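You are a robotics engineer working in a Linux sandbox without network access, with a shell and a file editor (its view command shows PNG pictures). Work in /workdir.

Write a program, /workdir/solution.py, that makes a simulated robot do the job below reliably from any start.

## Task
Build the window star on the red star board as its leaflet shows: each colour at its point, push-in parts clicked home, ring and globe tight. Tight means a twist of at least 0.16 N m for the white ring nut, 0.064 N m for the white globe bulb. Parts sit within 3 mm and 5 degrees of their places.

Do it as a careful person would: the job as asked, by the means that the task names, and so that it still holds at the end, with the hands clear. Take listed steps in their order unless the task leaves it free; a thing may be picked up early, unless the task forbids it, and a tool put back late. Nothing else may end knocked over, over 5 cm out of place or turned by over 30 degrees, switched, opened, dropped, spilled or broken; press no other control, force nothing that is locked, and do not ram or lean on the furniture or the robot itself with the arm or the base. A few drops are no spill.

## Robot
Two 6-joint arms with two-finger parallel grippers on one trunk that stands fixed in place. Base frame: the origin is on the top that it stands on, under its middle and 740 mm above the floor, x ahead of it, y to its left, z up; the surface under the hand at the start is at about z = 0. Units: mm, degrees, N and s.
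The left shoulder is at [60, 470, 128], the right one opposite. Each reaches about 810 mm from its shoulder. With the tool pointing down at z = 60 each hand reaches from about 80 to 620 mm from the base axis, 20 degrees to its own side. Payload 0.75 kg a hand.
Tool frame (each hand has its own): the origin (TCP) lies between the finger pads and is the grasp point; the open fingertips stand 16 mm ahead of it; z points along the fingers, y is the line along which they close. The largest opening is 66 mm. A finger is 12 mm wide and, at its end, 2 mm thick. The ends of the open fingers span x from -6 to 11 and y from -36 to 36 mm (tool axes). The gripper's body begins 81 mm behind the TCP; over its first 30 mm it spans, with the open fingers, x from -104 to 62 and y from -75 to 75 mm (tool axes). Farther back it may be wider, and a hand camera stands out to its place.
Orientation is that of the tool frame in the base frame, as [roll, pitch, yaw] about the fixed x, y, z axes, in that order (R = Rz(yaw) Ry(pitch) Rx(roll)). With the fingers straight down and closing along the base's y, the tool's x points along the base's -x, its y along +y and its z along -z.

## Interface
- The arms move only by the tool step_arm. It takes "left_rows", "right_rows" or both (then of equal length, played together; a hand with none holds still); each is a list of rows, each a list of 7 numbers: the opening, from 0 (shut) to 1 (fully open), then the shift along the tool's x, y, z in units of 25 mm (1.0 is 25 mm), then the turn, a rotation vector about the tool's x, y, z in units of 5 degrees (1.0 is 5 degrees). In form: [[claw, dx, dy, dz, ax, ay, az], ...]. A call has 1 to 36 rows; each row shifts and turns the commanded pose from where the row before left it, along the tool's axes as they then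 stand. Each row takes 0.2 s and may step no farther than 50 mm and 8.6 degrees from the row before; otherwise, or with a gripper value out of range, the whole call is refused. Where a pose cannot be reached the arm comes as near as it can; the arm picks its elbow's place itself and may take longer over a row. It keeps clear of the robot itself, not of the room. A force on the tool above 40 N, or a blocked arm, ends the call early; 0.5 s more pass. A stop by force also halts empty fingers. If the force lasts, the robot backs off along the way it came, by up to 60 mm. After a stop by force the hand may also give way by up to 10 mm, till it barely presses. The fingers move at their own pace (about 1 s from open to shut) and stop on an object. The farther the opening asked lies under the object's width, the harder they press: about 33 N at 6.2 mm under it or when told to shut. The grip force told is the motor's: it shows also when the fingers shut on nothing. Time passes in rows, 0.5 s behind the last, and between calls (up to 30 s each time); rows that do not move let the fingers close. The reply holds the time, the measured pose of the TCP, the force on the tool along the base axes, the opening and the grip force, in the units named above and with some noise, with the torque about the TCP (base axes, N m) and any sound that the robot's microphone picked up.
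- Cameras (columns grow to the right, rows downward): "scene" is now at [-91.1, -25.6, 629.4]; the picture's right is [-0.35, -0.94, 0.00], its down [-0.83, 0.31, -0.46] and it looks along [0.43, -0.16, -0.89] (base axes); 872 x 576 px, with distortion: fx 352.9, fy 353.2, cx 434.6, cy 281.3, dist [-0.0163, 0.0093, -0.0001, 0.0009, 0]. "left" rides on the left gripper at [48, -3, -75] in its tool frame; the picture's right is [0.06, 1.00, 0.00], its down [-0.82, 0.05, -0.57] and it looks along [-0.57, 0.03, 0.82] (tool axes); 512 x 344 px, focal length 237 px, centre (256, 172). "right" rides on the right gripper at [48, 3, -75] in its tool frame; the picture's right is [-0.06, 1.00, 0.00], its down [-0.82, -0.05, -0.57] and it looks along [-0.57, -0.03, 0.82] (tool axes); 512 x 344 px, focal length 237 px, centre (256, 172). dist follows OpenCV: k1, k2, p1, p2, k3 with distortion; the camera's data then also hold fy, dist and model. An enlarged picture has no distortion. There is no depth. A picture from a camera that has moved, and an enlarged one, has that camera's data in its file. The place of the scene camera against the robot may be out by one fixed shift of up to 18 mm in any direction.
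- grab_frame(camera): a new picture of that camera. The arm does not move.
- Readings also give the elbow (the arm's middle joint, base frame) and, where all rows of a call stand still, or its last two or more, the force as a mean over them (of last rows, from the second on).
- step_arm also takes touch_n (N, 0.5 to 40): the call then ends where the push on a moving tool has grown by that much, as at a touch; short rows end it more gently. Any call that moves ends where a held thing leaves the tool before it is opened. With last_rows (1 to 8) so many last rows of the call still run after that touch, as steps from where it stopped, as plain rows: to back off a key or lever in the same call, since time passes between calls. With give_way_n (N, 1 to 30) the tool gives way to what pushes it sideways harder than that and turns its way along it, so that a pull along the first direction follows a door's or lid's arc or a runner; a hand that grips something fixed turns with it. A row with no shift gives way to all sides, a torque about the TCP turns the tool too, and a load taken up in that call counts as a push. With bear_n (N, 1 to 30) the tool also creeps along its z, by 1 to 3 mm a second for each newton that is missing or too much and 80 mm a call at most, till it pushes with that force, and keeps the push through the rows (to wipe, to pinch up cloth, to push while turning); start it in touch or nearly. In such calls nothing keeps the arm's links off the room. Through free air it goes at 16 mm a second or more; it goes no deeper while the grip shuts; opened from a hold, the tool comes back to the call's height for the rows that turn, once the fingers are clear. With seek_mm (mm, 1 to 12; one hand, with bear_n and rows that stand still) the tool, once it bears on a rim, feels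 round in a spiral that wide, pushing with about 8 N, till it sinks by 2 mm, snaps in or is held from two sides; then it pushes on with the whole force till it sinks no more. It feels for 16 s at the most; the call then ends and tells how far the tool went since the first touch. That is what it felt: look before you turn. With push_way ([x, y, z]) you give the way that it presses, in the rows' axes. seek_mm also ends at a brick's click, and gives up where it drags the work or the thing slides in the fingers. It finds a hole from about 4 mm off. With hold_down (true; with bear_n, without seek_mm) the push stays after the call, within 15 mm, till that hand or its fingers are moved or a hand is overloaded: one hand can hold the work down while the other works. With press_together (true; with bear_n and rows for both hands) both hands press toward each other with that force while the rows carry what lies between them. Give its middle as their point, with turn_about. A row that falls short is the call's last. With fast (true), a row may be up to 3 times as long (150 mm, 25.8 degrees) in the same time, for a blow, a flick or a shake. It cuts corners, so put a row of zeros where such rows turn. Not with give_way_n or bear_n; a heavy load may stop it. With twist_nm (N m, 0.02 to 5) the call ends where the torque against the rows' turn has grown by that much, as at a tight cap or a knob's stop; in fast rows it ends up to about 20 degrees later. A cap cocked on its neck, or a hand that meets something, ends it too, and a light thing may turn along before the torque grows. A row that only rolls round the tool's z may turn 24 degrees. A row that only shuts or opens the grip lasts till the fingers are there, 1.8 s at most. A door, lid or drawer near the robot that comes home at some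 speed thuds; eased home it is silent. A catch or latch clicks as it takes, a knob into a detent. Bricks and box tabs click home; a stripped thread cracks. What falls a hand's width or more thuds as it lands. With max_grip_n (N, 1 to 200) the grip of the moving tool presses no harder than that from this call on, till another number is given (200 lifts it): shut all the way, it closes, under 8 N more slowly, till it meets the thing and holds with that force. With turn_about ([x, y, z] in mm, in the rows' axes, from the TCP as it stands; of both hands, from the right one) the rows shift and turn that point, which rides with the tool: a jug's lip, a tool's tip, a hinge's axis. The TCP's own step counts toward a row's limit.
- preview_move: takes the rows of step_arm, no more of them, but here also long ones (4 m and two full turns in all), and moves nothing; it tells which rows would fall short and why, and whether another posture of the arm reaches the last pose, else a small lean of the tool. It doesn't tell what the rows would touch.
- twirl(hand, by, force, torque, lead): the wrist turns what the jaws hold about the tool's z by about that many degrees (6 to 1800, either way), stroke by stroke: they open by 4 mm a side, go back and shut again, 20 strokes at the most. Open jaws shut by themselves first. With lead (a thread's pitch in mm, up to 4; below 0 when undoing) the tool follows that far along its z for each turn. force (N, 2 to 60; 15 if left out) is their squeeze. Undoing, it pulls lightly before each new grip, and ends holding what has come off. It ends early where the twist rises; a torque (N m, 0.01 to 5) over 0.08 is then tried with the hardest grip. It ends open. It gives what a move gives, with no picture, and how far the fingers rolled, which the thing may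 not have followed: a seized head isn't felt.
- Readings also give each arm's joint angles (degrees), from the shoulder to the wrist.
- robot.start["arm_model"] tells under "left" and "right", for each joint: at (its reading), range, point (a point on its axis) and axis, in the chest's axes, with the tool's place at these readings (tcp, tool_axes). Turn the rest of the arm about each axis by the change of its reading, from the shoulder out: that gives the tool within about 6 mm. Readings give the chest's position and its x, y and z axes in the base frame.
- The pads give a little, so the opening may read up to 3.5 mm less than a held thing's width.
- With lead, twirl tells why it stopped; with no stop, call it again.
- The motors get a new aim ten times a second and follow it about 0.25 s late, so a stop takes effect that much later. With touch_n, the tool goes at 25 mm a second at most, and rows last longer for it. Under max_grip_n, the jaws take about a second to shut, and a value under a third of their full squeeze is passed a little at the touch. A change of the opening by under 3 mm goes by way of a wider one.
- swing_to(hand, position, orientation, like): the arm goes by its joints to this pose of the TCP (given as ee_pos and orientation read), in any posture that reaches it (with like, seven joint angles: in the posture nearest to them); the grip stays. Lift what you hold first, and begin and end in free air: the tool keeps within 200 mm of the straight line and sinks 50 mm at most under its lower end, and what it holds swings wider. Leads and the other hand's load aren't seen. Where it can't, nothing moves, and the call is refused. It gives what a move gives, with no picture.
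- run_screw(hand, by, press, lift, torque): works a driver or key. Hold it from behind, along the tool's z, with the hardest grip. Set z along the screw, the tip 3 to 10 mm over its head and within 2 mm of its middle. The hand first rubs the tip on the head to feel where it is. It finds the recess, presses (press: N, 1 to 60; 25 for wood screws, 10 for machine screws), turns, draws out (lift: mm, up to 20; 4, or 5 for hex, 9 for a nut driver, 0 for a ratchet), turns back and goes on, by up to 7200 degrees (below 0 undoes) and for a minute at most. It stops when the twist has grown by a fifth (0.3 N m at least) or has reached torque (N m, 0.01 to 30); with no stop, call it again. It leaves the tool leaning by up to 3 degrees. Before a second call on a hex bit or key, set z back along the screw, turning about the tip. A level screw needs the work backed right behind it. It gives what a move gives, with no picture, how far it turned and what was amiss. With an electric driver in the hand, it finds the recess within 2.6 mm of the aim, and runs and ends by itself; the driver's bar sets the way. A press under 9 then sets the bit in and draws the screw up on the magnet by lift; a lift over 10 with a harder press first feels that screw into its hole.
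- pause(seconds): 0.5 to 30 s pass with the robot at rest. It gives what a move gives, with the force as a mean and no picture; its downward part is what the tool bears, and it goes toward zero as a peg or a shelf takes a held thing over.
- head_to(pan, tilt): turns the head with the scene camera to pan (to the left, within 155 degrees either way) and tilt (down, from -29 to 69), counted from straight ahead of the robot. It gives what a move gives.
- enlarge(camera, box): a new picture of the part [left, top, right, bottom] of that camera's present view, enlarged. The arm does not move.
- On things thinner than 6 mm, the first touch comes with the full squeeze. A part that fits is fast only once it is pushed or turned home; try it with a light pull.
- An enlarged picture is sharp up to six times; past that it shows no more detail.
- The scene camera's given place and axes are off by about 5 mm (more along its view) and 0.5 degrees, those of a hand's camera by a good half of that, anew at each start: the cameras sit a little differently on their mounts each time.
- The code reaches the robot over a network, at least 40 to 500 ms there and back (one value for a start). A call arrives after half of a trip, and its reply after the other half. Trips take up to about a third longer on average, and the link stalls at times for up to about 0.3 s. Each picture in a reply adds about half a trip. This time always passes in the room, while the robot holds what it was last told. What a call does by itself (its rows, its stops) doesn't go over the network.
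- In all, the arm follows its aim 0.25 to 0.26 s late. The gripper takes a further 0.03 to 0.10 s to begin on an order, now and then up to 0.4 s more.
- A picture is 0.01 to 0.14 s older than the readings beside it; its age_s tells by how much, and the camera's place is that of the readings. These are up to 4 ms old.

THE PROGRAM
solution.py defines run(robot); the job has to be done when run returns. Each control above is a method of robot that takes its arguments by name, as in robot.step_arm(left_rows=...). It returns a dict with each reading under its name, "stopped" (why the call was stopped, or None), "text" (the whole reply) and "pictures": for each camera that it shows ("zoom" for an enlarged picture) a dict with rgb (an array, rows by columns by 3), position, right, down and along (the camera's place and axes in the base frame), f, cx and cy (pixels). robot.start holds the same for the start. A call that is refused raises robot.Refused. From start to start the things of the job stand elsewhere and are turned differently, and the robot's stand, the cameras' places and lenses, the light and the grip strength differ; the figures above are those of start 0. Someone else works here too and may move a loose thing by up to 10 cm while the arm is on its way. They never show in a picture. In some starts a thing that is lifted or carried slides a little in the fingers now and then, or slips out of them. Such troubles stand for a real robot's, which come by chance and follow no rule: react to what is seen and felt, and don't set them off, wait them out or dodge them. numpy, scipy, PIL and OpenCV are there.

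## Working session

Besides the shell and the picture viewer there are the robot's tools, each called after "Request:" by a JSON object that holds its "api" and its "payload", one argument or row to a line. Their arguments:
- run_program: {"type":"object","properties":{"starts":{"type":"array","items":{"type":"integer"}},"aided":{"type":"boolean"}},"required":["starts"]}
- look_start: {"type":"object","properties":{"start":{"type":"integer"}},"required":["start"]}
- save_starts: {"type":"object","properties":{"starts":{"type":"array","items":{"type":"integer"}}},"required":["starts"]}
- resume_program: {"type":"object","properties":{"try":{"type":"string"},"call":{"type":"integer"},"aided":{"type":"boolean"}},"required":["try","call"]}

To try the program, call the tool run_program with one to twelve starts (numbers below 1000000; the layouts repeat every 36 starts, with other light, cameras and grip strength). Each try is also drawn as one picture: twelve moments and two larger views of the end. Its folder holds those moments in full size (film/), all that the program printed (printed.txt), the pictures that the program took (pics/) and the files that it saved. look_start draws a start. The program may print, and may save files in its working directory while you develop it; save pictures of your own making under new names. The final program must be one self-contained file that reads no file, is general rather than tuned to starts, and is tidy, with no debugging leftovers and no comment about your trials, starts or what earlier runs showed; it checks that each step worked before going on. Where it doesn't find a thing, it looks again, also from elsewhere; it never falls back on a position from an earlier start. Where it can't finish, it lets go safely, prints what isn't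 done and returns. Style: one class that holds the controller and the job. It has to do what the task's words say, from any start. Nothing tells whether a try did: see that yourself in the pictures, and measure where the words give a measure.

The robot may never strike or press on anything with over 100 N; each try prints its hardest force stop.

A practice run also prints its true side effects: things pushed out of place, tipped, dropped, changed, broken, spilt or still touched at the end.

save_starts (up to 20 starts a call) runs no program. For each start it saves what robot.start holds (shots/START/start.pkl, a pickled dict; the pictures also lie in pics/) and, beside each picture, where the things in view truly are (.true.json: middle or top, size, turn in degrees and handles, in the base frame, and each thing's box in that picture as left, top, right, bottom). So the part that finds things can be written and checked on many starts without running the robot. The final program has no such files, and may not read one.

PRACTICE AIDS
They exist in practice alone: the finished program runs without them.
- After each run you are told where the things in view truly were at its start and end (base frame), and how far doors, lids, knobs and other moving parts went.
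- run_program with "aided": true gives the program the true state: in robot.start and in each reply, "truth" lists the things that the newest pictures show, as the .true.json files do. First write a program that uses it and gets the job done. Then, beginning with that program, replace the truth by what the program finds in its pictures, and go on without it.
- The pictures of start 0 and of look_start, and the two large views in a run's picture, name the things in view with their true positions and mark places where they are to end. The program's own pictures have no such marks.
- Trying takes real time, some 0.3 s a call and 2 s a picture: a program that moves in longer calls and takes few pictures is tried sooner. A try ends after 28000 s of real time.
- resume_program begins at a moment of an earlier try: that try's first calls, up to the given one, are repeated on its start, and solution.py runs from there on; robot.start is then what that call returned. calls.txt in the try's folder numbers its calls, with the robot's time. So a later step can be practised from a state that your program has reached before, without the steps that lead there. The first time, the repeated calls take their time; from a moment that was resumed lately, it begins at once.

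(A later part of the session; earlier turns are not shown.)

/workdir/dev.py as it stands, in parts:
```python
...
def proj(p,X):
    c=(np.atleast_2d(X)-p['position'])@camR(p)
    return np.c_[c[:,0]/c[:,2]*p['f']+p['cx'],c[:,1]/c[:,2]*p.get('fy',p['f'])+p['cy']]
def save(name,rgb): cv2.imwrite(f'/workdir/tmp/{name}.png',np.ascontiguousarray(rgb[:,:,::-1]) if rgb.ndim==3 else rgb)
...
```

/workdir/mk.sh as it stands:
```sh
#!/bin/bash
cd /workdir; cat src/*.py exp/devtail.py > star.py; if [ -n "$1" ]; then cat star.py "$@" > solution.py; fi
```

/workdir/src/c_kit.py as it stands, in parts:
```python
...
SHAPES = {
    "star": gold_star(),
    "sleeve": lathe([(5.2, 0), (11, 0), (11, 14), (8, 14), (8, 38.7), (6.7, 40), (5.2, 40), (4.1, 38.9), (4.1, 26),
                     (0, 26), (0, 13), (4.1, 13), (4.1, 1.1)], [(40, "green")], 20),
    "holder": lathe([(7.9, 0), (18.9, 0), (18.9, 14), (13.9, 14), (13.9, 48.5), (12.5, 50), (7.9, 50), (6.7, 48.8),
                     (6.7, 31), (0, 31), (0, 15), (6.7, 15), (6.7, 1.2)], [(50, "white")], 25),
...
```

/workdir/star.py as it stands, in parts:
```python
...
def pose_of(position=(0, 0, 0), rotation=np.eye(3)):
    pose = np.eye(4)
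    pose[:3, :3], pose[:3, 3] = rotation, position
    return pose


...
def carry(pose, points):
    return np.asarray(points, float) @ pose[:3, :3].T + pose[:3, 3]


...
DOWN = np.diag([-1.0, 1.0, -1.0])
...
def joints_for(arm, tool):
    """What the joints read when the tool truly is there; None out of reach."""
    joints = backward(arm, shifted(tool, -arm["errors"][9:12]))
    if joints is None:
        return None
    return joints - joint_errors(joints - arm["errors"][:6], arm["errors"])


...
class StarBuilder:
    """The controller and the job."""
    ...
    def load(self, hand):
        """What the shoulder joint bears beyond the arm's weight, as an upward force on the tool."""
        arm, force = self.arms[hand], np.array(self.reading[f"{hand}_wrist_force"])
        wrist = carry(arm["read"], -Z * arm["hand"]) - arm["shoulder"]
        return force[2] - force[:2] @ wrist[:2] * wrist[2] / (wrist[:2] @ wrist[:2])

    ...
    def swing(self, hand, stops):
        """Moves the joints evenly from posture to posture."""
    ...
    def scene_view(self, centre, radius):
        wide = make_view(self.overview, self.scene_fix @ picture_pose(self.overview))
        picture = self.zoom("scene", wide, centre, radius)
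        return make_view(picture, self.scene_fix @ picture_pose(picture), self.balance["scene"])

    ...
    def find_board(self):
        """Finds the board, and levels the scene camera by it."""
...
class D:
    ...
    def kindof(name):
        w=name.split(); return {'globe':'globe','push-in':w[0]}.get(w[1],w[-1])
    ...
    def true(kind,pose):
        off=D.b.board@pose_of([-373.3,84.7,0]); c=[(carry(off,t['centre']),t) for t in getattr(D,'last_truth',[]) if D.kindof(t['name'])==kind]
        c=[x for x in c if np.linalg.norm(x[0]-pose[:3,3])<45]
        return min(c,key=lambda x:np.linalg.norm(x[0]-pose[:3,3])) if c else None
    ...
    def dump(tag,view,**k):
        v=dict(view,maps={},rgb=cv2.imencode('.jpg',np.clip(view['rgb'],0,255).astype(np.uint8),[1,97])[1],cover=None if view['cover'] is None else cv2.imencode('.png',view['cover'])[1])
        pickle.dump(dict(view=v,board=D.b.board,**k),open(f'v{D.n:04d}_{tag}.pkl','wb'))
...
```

```bash
cd /workdir; cat exp/devtail.py exp/e9.py exp/e11.py exp/det1.py dev.py
```

```text
import pickle, time, re, os
np.set_printoptions(precision=2, suppress=True, linewidth=200)
class D:
    f=None; seen=[]; n=0; clock=0; log=[]; truth={}; t0=time.time(); b=None
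    @staticmethod
    def note(*a):
        if D.f is None: D.f=open('log.txt','a',buffering=1)
        print(f'[{D.n} {D.clock:.0f}s]',*[round(float(x),2) if isinstance(x,(float,np.floating)) else x for x in a],file=D.f)
    @staticmethod
    def call(b,name,k,r):
        D.n+=1; D.clock=r.get('clock',D.clock); D.b=b
        for t in r.get('truth') or []: D.truth[(t['name'],t.get('id'))]=t
        D.last_truth=r.get('truth') or getattr(D,'last_truth',[])
        extra={k:v for k,v in r.items() if not k.startswith(('left','right','chest','head')) and k not in('text','clock','truth','pictures') and v is not None}
        if 'clock' in r and (extra or name in('twirl',) or 'bear_n' in k): D.note('  >',name,extra,r['text'].split('clock')[0].strip()[:400])
        with open('calls.pkl','ab') as f:
            pickle.dump((name,k,{a:v for a,v in r.items() if a!='pictures'},{h:(m['errors'],m['slack'],m['lead']) for h,m in b.arms.items()}),f)
    @staticmethod
    def state(b,tag=''):
        d={k:v for k,v in b.__dict__.items() if k not in('robot',)}
        pickle.dump(d,open(f'state{D.n}.pkl','wb')); D.note('STATE',tag)
    @staticmethod
    def kindof(name):
        w=name.split(); return {'globe':'globe','push-in':w[0]}.get(w[1],w[-1])
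    @staticmethod
    def true(kind,pose):
        off=D.b.board@pose_of([-373.3,84.7,0]); c=[(carry(off,t['centre']),t) for t in getattr(D,'last_truth',[]) if D.kindof(t['name'])==kind]
        c=[x for x in c if np.linalg.norm(x[0]-pose[:3,3])<45]
        return min(c,key=lambda x:np.linalg.norm(x[0]-pose[:3,3])) if c else None
    @staticmethod
    def err(kind,pose):
        t=D.true(kind,pose); return '' if t is None else f"err {(pose[:3,3]-t[0]).round(1)} tilt {angle_between(Z,pose[:3,2]):.0f}/{t[1]['tilt']}"
    @staticmethod
    def near(kind,pose):
        t=D.true(kind,pose); return '' if t is None else f"T {[int(x) for x in t[1]['centre']]} {t[1]['tilt']} {t[1]['yaw']:.0f}"
    @staticmethod
    def dump(tag,view,**k):
        v=dict(view,maps={},rgb=cv2.imencode('.jpg',np.clip(view['rgb'],0,255).astype(np.uint8),[1,97])[1],cover=None if view['cover'] is None else cv2.imencode('.png',view['cover'])[1])
        pickle.dump(dict(view=v,board=D.b.board,**k),open(f'v{D.n:04d}_{tag}.pkl','wb'))
    @staticmethod
    def restore(b,path):
        b.__dict__.update(pickle.load(open(path,'rb'))); D.b=b; D.last_truth=b.robot.start.get('truth') or b.reading.get('truth') or []; D.n=int(re.findall(r'state(\d+)',path)[0])
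def truths(b):
    b.parts=[p for p in b.parts if p.get('done')]; off=b.board@pose_of([-373.3,84.7,0])
    for c in ([390,150,0],[250,-450,0]):
        b.scene_view(np.array(c),140)
        for t in D.last_truth:
            k=D.kindof(t['name']); p=carry(off,t['centre'])
            if k in SHAPES and all(np.linalg.norm(p-q['pose'][:3,3])>16 for q in b.parts):
                b.parts.append(dict(kind=k,tilt=t['tilt'],pose=axis_pose(p,heading(t['yaw']) if k=='fuse' else Z) if k!='star' else pose_of(p-[11,0,8],turn(Z*(t['yaw']+90)))))
def run(robot):
    b=StarBuilder(robot); hand='right'
    b.move('right',pose_of([250,-500,330],DOWN),45)
    b.find_board(); truths(b); b.calibrate_arm(hand)
    for place in [STEPS[i] for i in (0,1,4,7,16,8)]:
        kind=place['kind']
        if kind=='star': b.park(hand); hand='left'; b.calibrate_arm(hand)
        elif hand=='left': b.park(hand); hand='right'
        for i in range(2):
            part=min([p for p in b.parts if p['kind']==kind and not p.get('done') and not p['tilt']],key=lambda p:np.linalg.norm(p['pose'][:3,3]-[350,-350,0]))
            t=time.process_time(); plan=plan_transfer(b.room(part),b.arms[hand],kind,part['pose'],[b.board@p for p in place['poses']],place['entry']+22)
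            D.note('PLAN',kind,plan['cost'],angle_between(plan['put'][:3,2],-Z),time.process_time()-t)
            try: b.take(hand,part,plan['grip']); break
            except Trouble as e: D.note('TROUBLE',e); b.park(hand); truths(b)
        ok=b.insert(hand,place,plan['put']); b.release(hand); part['done']=True; D.note('DONE',ok,D.near(kind,part['pose'])); D.state(b,kind)
def run(robot):
    b=StarBuilder.__new__(StarBuilder); b.robot=robot; D.restore(b,'/workdir/runs/017_start2/state314.pkl'); hand='right'; arm=b.arms[hand]
    arm['picture']=pickle.load(open('/workdir/shots/2/start.pkl','rb'))['pictures']['right']
    for place in (STEPS[-1],):
        kind=place['kind']; part=[p for p in b.parts if p['kind']==kind][0]
        plan=plan_transfer(b.room(part),b.arms[hand],kind,part['pose'],[b.board@p for p in place['poses']],place['entry']+22)
        D.note('PLAN',kind,plan['cost'],angle_between(plan['put'][:3,2],-Z))
        b.take(hand,part,plan['grip']); ok=b.insert(hand,place,plan['put']); b.release(hand); D.note('DONE',ok,D.near(kind,part['pose'])); D.state(b,kind)
    pinch=HOLDS['globe']['pinch']; c=carry(part['pose'],Z*10)
    q=joints_for(arm,pose_of(c+Z*10,DOWN)); q[5]=-160; T=tool_at(arm,q)
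    arm['opening']=54; b.swing(hand,[joints_for(arm,shifted(T,Z*30))]); b.move(hand,shifted(T,Z*16)); b.lower(hand,T,pinch,1,1)
    for stroke in range(6):
        b.grip(hand,0,10); q=b.joints(hand); tight=False
        D.note('GRIP',b.width(hand),b.reading['right_finger_force'],b.reading['right_moment'],D.near('globe',part['pose']))
        b.follow(hand,[q+give(arm,q)*3],48,free=False)
        for k in range(4):
            tight=b.roll(hand,78,10,twist_nm=.1)
            D.note(tight,b.joints(hand)[5],b.tool(hand)[:3,3]-T[:3,3],b.load(hand),b.width(hand),b.reading['right_moment'][2],D.near('globe',part['pose']))
            if tight: break
        if tight:
            D.state(b,'tight')
            for g in (10,20,33):
              b.grip(hand,0,g)
              for k in range(6):
                b.roll(hand,.6 if k<3 and g==10 else 4,10,rest=2)
                D.note(g,b.joints(hand)[5],b.tool(hand)[:3,3]-T[:3,3],b.width(hand),b.reading['right_moment'][2],D.near('globe',part['pose']),D.near('holder',b.board@pose_of(Z*48)))
        b.ease(hand); b.grip(hand,54)
        if tight: break
        b.roll(hand,-160-b.joints(hand)[5],23); D.note('back',b.tool(hand)[:3,3]-T[:3,3])
    b.move(hand,shifted(b.tool(hand),Z*40))
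import sys,time; sys.path[:0]=['/workdir']
from dev import *
import star as S
ims=[]
for s in sys.argv[1:]:
    d=pickle.load(open(f'data/s{s}.pkl','rb')); room=dict(board=d['board'],deck=23); t=time.time(); P=[]; S.D.seen.clear()
    for v in d['views']:
        v['rgb']=v['rgb'].astype(np.float32); parts=S.find_parts(room,v,list(S.LOOKS)); P+=parts
        im=overlay(v,[(S.SHAPES[p['kind']],p['pose']) for p in parts])
        for p in parts: cv2.putText(im,f"{p['kind'][:3]} {p['merit']:.2f}",tuple(S.project(v,p['pose'][:3,3]).astype(int)+[-40,-35]),0,.7,(255,255,0),2)
        ims.append(im)
    U=[]
    for p in sorted(P,key=lambda p:-p['merit']):
        if all(np.linalg.norm(p['pose'][:3,3]-q['pose'][:3,3])>16 for q in U): U.append(p)
    out=[]; left=[t for t in d['truth']]
    for p in sorted(U,key=lambda p:p['kind']):
        m=[t for t in left if kindof(t['name'])==p['kind'] and np.linalg.norm(t['centre']-p['pose'][:3,3])<20]; tl=S.angle_between(S.Z,p['pose'][:3,2])
        if m: left.remove(m[0]); e=np.linalg.norm(m[0]['centre']-p['pose'][:3,3]); out.append(f"{p['kind'][:3]} {p['merit']:.2f}"+(f" e{e:.0f}" if e>2.5 else '')+(f" t{tl:.0f}/{m[0]['tilt']}" if tl>3 or m[0]['tilt'] else ''))
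        else: out.append(f"?{p['kind'][:3]} {p['merit']:.2f} {p['pose'][:2,3].round().astype(int)}"+(f" t{tl:.0f}" if tl>3 else ''))
    print(s,f'{time.time()-t:.1f}s',len(S.D.seen),len(U),'; '.join(out),'MISSED',[(kindof(t['name']),t['centre']) for t in left])
save('a',grid(ims[-6:],3,600))
import json, pickle, numpy as np, cv2, glob, os
from scipy.spatial.transform import Rotation as Rot
np.set_printoptions(precision=2, suppress=True, linewidth=170)
def load(path):
    p=json.load(open(path.replace('.png','.json')))
    for k in ('position','right','down','along'): p[k]=np.array(p[k])
    p['rgb']=cv2.imread(path)[:,:,::-1].copy()
    return p
def camR(p): return np.array([p['right'],p['down'],p['along']]).T
def onplane(p,uv,z):
    uv=np.atleast_2d(uv).astype(float)
    d=np.c_[(uv[:,0]-p['cx'])/p['f'],(uv[:,1]-p['cy'])/p.get('fy',p['f']),np.ones(len(uv))]@camR(p).T
    return p['position']+d*((z-p['position'][2])/d[:,2])[:,None]
def proj(p,X):
    c=(np.atleast_2d(X)-p['position'])@camR(p)
    return np.c_[c[:,0]/c[:,2]*p['f']+p['cx'],c[:,1]/c[:,2]*p.get('fy',p['f'])+p['cy']]
def save(name,rgb): cv2.imwrite(f'/workdir/tmp/{name}.png',np.ascontiguousarray(rgb[:,:,::-1]) if rgb.ndim==3 else rgb)
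def grid(ims,cols,w=None):
    if w: ims=[cv2.resize(i,(w,int(i.shape[0]*w/i.shape[1])),interpolation=cv2.INTER_AREA) for i in ims]
    h=max(i.shape[0] for i in ims); ww=max(i.shape[1] for i in ims)
    out=np.zeros((h*((len(ims)+cols-1)//cols),ww*cols,3),np.uint8)
    for k,i in enumerate(ims):
        if i.ndim==2: i=np.dstack([i]*3)
        out[k//cols*h:k//cols*h+i.shape[0],k%cols*ww:k%cols*ww+i.shape[1]]=i
    return out
def overlay(view,items,zoom=1,box=None):
    import star as S
    im=np.clip(view['rgb'],0,255).astype(np.uint8); o=np.zeros(2)
    if box is not None:
        c=np.round(S.project(view,box[0])).astype(int); h=int(box[1]*view['f']/np.linalg.norm(view['pose'][:3,3]-box[0]))
        im=cv2.copyMakeBorder(im,2000,2000,2000,2000,0)[c[1]-h+2000:c[1]+h+2000,c[0]-h+2000:c[0]+h+2000]; o=c-h; zoom=box[2]/(2*h)
        if im.shape[0]!=2*h or im.shape[1]!=2*h: return np.zeros((box[2],box[2],3),np.uint8)
    im=cv2.resize(im,None,fx=zoom,fy=zoom,interpolation=cv2.INTER_CUBIC)
    for it in items:
        sh,pose=it[:2]; col=it[2] if len(it)>2 else (255,0,255)
        P,T,N,C=S.outline(sh,S.carry(S.inverse(pose),view['pose'][:3,3])); P=S.carry(pose,P)
        if view.get('cover') is not None and len(P): k=S.sample(view['cover'],S.project(view,P))==0; P=P[k]; C=C[k]
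        for uv,c in zip((S.project(view,P)-o+.5)*zoom-.5,C):
            if abs(uv).max()<5000: cv2.circle(im,tuple(int(v*16) for v in uv),14,(0,255,255) if c=='inner' else col,-1,cv2.LINE_AA,4)
    return im
def kindof(name):
    w=name.split()
    return {'globe':'globe','push-in':w[0]}.get(w[1],w[-1])
def calls(run):
    out=[]
    with open(f'/workdir/runs/{run}/calls.pkl','rb') as f:
        while True:
            try: out.append(pickle.load(f))
            except EOFError: return out
def plot(series,w=420,h=300,lim=None,line=False,title=''):
    im=np.full((h,w,3),255,np.uint8); A=np.concatenate(series)
    lo,hi=(A.min(0),A.max(0)) if lim is None else map(np.array,lim)
    f=lambda p:((np.array(p)-lo)/(hi-lo)*[w-20,-(h-20)]+[10,h-10]).astype(int)
    cv2.line(im,tuple(f([lo[0],0])),tuple(f([hi[0],0])),(200,200,200)); cv2.line(im,tuple(f([0,lo[1]])),tuple(f([0,hi[1]])),(200,200,200))
    for k,s in enumerate(series):
        c=[(220,0,0),(0,0,220),(0,150,0),(200,120,0),(150,0,150),(0,150,150)][k%6]
        if line: cv2.polylines(im,[f(s).astype(np.int32)],False,c,1,cv2.LINE_AA)
        for p in f(s): cv2.circle(im,tuple(p),1,c,-1)
    cv2.putText(im,f'{title} x {lo[0]:.1f}..{hi[0]:.1f} y {lo[1]:.1f}..{hi[1]:.1f}',(5,14),0,.45,(0,0,0),1,cv2.LINE_AA); cv2.rectangle(im,(0,0),(w-1,h-1),(0,0,0))
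    return im
def ortho(view,c,half,z,res=2,step=20):
    import star as S
    hx,hy=(half,half) if np.isscalar(half) else half
    xs=c[0]+hx-(np.arange(int(2*hx*res))+.5)/res; ys=c[1]+hy-(np.arange(int(2*hy*res))+.5)/res
    P=np.stack(np.broadcast_arrays(xs[:,None],ys[None],z),-1)
    im=np.clip(255*(S.sample(view['rgb'],S.project(view,P))/220)**.7,0,255).astype(np.uint8)
    for x in range(-1000,1000,step):
        for y in range(-1000,1000,step):
            cv2.circle(im,(int((hy-y)*res),int((hx-x)*res)),2 if x%100==0 and y%100==0 else 1,(255,0,255) if x and y else (0,255,255),-1)
    return im
def dumps(run,pat='*',half=36,px=400,cols=4,name='a',maxn=20):
    import star as S
    ims=[]
    for f in sorted(sum([glob.glob(f'/workdir/runs/{run}/v{p}.pkl') for p in pat.split()],[]))[:maxn]:
        d=undump(f); k=f[:-4].split('_')[-1]; d['view']['rgb']=255*(d['view']['rgb']/230)**.7
        im=overlay(d['view'],[(d.get('shape') or S.SHAPES[k],d['pose'])],box=(d['pose'][:3,3],half if k!='star' else 130,px)); im=cv2.resize(im,(px,px))
        cv2.putText(im,f.split('start')[-1][:-4],(3,14),0,.5,(255,255,0),1,cv2.LINE_AA); ims.append(im)
    save(name,grid(ims,cols))
def undump(f):
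    d=pickle.load(open(f,'rb')); v=d['view']
    if v['rgb'].ndim<3:
        v['rgb']=cv2.imdecode(v['rgb'],1)
        if v['cover'] is not None: v['cover']=cv2.imdecode(v['cover'],0)
    v['rgb']=v['rgb'].astype(np.float32); return d
```

View /workdir/tmp/a.png

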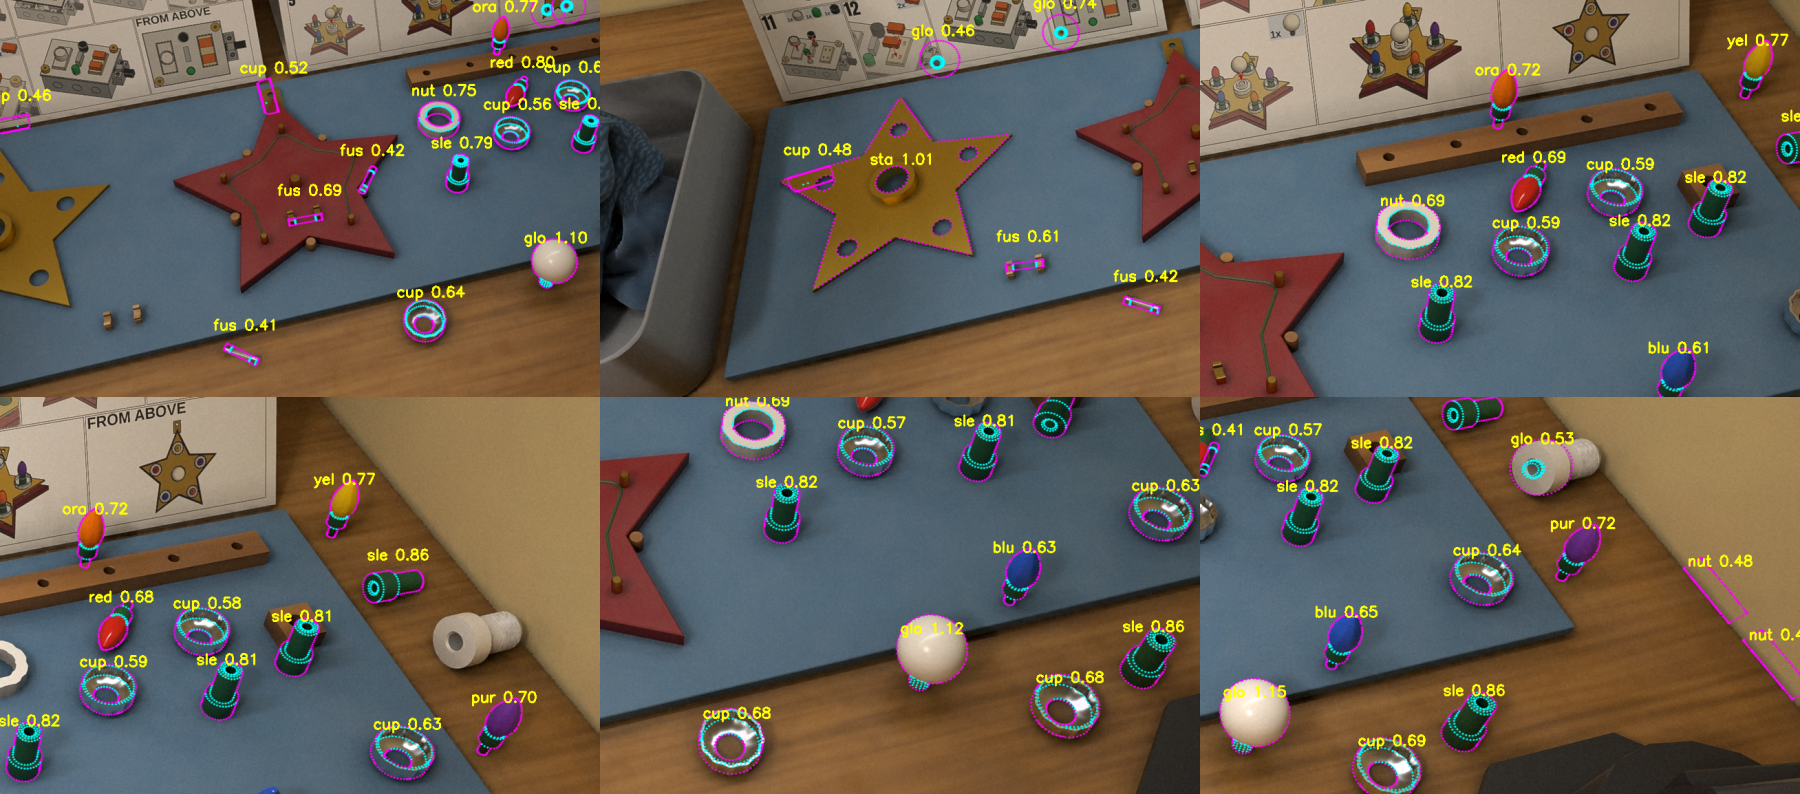

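```bash
cd /workdir; ls -la data exp; ls shots/0 shots/0/pics; python -c "
import pickle,numpy as np
d=pickle.load(open('data/s0.pkl','rb')); print(d.keys()); print(d['board']); 
for v in d['views']: print(v['rgb'].shape,v['f'],v['pose'][:3,3])
for t in d['truth']: print(t)
" | cut -c1-260
```

```text
data:
total 53120
drwxr-xr-x  2 agent agent    4096 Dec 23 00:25 .
drwxr-xr-x 10 agent agent    4096 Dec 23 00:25 ..
-rw-r--r--  1 agent agent 9060793 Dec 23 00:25 s0.pkl
-rw-r--r--  1 agent agent 9060793 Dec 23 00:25 s1.pkl
-rw-r--r--  1 agent agent 9060793 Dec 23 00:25 s11.pkl
-rw-r--r--  1 agent agent 9060793 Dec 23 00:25 s2.pkl
-rw-r--r--  1 agent agent 9060793 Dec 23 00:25 s5.pkl
-rw-r--r--  1 agent agent 9060793 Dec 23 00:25 s6.pkl

exp:
total 112
drwxr-xr-x  2 agent agent 4096 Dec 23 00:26 .
drwxr-xr-x 10 agent agent 4096 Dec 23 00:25 ..
-rw-r--r--  1 agent agent 2369 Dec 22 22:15 base.py
-rw-r--r--  1 agent agent 3087 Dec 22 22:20 cal1.py
-rw-r--r--  1 agent agent 1509 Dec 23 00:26 det1.py
-rw-r--r--  1 agent agent 2670 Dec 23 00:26 devtail.py
-rw-r--r--  1 agent agent 1582 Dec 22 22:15 e1.py
-rw-r--r--  1 agent agent 1674 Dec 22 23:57 e10.py
-rw-r--r--  1 agent agent 2090 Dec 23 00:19 e11.py
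-rw-r--r--  1 agent agent  925 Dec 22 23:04 e2.py
-rw-r--r--  1 agent agent 1833 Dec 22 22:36 e3.py
-rw-r--r--  1 agent agent 2036 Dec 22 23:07 e4.py
-rw-r--r--  1 agent agent 1353 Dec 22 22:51 e5.py
-rw-r--r--  1 agent agent 5813 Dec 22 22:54 e6.py
-rw-r--r--  1 agent agent  486 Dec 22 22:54 e6a.py
-rw-r--r--  1 agent agent 1305 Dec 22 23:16 e7.py
-rw-r--r--  1 agent agent 2484 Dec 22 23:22 e8.py
-rw-r--r--  1 agent agent 1626 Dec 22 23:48 e9.py
-rw-r--r--  1 agent agent 2120 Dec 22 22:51 fing.py
-rw-r--r--  1 agent agent 3954 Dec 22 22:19 fit1.py
-rw-r--r--  1 agent agent 1085 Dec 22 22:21 geo1.py
-rw-r--r--  1 agent agent 1577 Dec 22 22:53 geo2.py
-rw-r--r--  1 agent agent  648 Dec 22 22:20 kin.py
-rw-r--r--  1 agent agent  594 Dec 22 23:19 prof.py
-rw-r--r--  1 agent agent 1973 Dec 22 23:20 prof2.py
-rw-r--r--  1 agent agent  846 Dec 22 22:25 stiff.py
-rw-r--r--  1 agent agent 1595 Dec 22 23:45 stiff2.py
shots/0:
pics
start.pkl

shots/0/pics:
000_left.json
000_left.png
000_left.true.json
000_right.json
000_right.png
000_right.true.json
000_scene.json
000_scene.png
000_scene.true.json
dict_keys(['views', 'truth', 'board'])
[[  1.    0.    0.  372.5]
 [  0.    1.    0.  -85. ]
 [  0.    0.    1.    0. ]
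 [  0.    0.    0.    1. ]]
(577, 872, 3) 1094.3 [-80.46321033 -16.3555697  635.02829027]
(577, 872, 3) 1087.3 [-80.46321033 -16.3555697  635.02829027]
(577, 872, 3) 1694.5 [-80.46321033 -16.3555697  635.02829027]
(577, 872, 3) 1691.0 [-80.46321033 -16.3555697  635.02829027]
(577, 872, 3) 1695.8 [-80.46321033 -16.3555697  635.02829027]
(577, 872, 3) 1689.7 [-80.46321033 -16.3555697  635.02829027]
{'name': 'gold star', 'centre': [404.0, 210.0, 19.0], 'size': [224.0, 213.0, 16.0], 'yaw': -90.0, 'tilt': 0, 'foot_top_z': [11.0, 27.0]}
{'name': 'silver reflector cup', 'centre': [231.0, -189.0, 15.0], 'size': [38.0, 37.0, 14.0], 'yaw': -25.0, 'tilt': 45, 'foot_top_z': [-7.0, 37.0]}
{'name': 'silver reflector cup', 'centre': [390.0, -572.0, 7.0], 'size': [38.0, 37.0, 14.0], 'yaw': -136.0, 'tilt': 0, 'foot_top_z': [0.0, 14.0]}
{'name': 'silver reflector cup', 'centre': [280.0, -388.0, 18.0], 'size': [38.0, 37.0, 14.0], 'yaw': 171.0, 'tilt': 0, 'foot_top_z': [11.0, 25.0]}
{'name': 'silver reflector cup', 'centre': [440.0, -501.0, 18.0], 'size': [38.0, 37.0, 14.0], 'yaw': 31.0, 'tilt': 0, 'foot_top_z': [11.0, 25.0]}
{'name': 'silver reflector cup', 'centre': [405.0, -255.0, 18.0], 'size': [38.0, 37.0, 14.0], 'yaw': -90.0, 'tilt': 0, 'foot_top_z': [11.0, 25.0]}
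{'name': 'glass fuse', 'centre': [229.0, -128.0, 3.0], 'size': [32.0, 6.0, 6.0], 'yaw': 103.0, 'tilt': 0, 'foot_top_z': [0.0, 6.0]}
{'name': 'white lamp holder', 'centre': [269.0, -330.0, 36.0], 'size': [38.0, 36.0, 50.0], 'yaw': -119.0, 'tilt': 0, 'foot_top_z': [11.0, 61.0]}
{'name': 'white ring nut', 'centre': [356.0, -464.0, 17.0], 'size': [45.0, 45.0, 12.0], 'yaw': -138.0, 'tilt': 0, 'foot_top_z': [11.0, 23.0]}
{'name': 'white globe bulb', 'centre': [313.0, -259.0, 41.0], 'size': [40.0, 40.0, 60.0], 'yaw': -29.0, 'tilt': 0, 'foot_top_z': [11.0, 71.0]}
{'name': 'green lamp sleeve', 'centre': [194.0, -370.0, 20.0], 'size': [22.0, 22.0, 40.0], 'yaw': -174.0, 'tilt': 0, 'foot_top_z': [0.0, 40.0]}
{'name': 'yellow push-in bulb', 'centre': [206.0, -521.0, 27.0], 'size': [19.0, 18.0, 54.0], 'yaw': -13.0, 'tilt': 0, 'foot_top_z': [0.0, 54.0]}
{'name': 'green lamp sleeve', 'centre': [467.0, -284.0, 31.0], 'size': [22.0, 22.0, 40.0], 'yaw': 113.0, 'tilt': 0, 'foot_top_z': [11.0, 51.0]}
{'name': 'red push-in bulb', 'centre': [514.0, -562.0, 27.0], 'size': [19.0, 18.0, 54.0], 'yaw': 42.0, 'tilt': 0, 'foot_top_z': [0.0, 54.0]}
{'name': 'green lamp sleeve', 'centre': [298.0, -517.0, 31.0], 'size': [22.0, 22.0, 40.0], 'yaw': 31.0, 'tilt': 0, 'foot_top_z': [11.0, 51.0]}
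{'name': 'blue push-in bulb', 'centre': [384.0, -403.0, 38.0], 'size': [19.0, 18.0, 54.0], 'yaw': 119.0, 'tilt': 0, 'foot_top_z': [11.0, 65.0]}
```

```bash
cd /workdir; cat exp/e2.py; python - <<'E'
import json,glob,numpy as np
from dev import *
import star as S
P=[]
for s in range(18):
    T=json.load(open(f'shots/{s}/pics/000_scene.true.json'))
    T=T['things'] if isinstance(T,dict) else T
    for t in T:
        if 'centre' in t: P.append((kindof(t['name']),*t['centre']))
A=np.array([p[1:] for p in P if p[0] not in('star','fuse')]); print(A.min(0),A.max(0))
print([p[1:3] for p in P if p[0]=='fuse']); print([p[1:3] for p in P if p[0]=='star'])
p=load('shots/6/pics/000_scene.png')
im=cv2.resize(p['rgb'],None,fx=1.6,fy=1.6)
for q in P: cv2.circle(im,tuple((proj(p,np.array(q[1:]))[0]*1.6).astype(int)),2,(255,0,255),-1)
save('a',im)
E
```

```text
def run(robot):
    b=B(robot); h='right'; arm=arm_geometry(robot.start,h)
    b.go(h,[350,-150,200],Rz(30)@DOWN)
    b.open[h]=0
    b.go(h,[395,-110,80],Rz(30)@DOWN)
    aim=backward(arm,pose_of(*b.cmd[h])); L=[]
    def step(dqs,tag,**k):
        nonlocal aim
        rows=[]
        for dq in dqs:
            d=inverse(forward(arm,aim))@forward(arm,aim+dq); aim=aim+dq
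            rows.append([0.0,*map(float,d[:3,3]/25),*map(float,turn_of(d)/5)])
        r=b.call('step_arm',right_rows=rows,**k)
        L.append((tag,r['clock'],aim.copy(),backward(arm,pose_of(*b.pose(h))),r['right_ee_pos']))
    E=np.eye(6)
    for name,tw in (('none',[]),('r1.5',[E[5]*1.5,E[5]*-1.5]),('r6',[E[5]*6,E[5]*-6]),('sh',[E[1]*-.6,E[1]*.6]),('fast',[])):
      for j in (4,3):
        for s in [0]+[1]*7+[-1]*7: step([E[j]*.12*s]+tw+[E[0]*0],f'{name}_{j}',**({'fast':True} if name=='fast' else {}))
    pickle.dump(L,open('L.pkl','wb'))
[ 109. -620.    6.] [532.  49.  41.]
[(229.0, -128.0), (262.0, 178.0), (184.0, -161.0), (213.0, 25.0), (197.0, 5.0), (513.0, 99.0), (217.0, -1.0), (234.0, 78.0), (184.0, -133.0), (178.0, -58.0), (245.0, 19.0), (222.0, -39.0), (244.0, 148.0), (252.0, -81.0), (189.0, 71.0), (240.0, 145.0), (194.0, 13.0), (186.0, -52.0)]
[(404.0, 210.0), (404.0, 210.0), (389.0, 194.0), (404.0, 210.0), (404.0, 210.0), (368.0, 248.0), (404.0, 210.0), (404.0, 210.0), (404.0, 210.0), (330.0, 211.0), (404.0, 210.0), (404.0, 210.0), (401.0, 236.0), (404.0, 210.0), (404.0, 210.0), (404.0, 210.0), (371.0, 189.0), (404.0, 210.0)]
```

View /workdir/tmp/a.png

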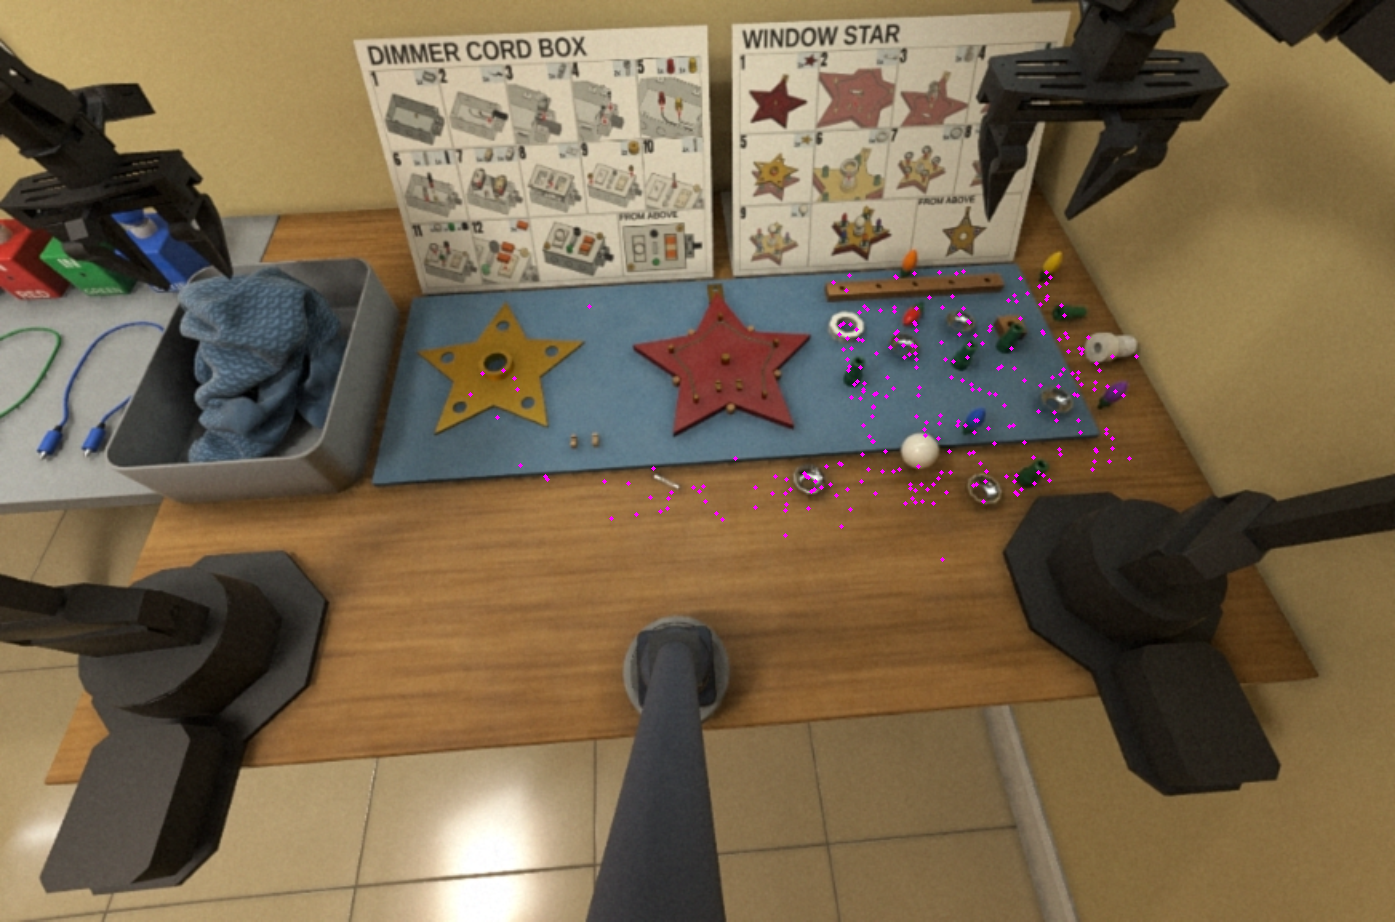

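```bash
cd /workdir; cat > exp/e12.py <<'E'
def run(robot):
    b=StarBuilder(robot)
    for hand,arm in b.arms.items():
        b.swing(hand,[joints_for(arm,pose_of(arm['shoulder']+[190,0,200],DOWN))])
    b.find_board(); V=[]; T=[]
    for x,y,r in [(20,290,220)]+[(x,y,130) for y in (-410,-150,110,330) for x in (65,-165)]:
        v=b.scene_view(carry(b.board,(x,y,20)),r)
        V.append(dict(v,maps={},rgb=cv2.imencode('.jpg',np.clip(v['rgb'],0,255).astype(np.uint8),[1,98,cv2.IMWRITE_JPEG_SAMPLING_FACTOR,cv2.IMWRITE_JPEG_SAMPLING_FACTOR_444])[1]))
        for t in D.last_truth:
            if D.kindof(t['name']) in SHAPES and not any(np.linalg.norm(np.subtract(t['centre'],u['centre']))<6 for u in T): T.append(t)
    pickle.dump(dict(views=V,truth=T,board=b.board),open('survey.pkl','wb'))
E
./mk.sh exp/e12.py
```

```text
(no output)
```

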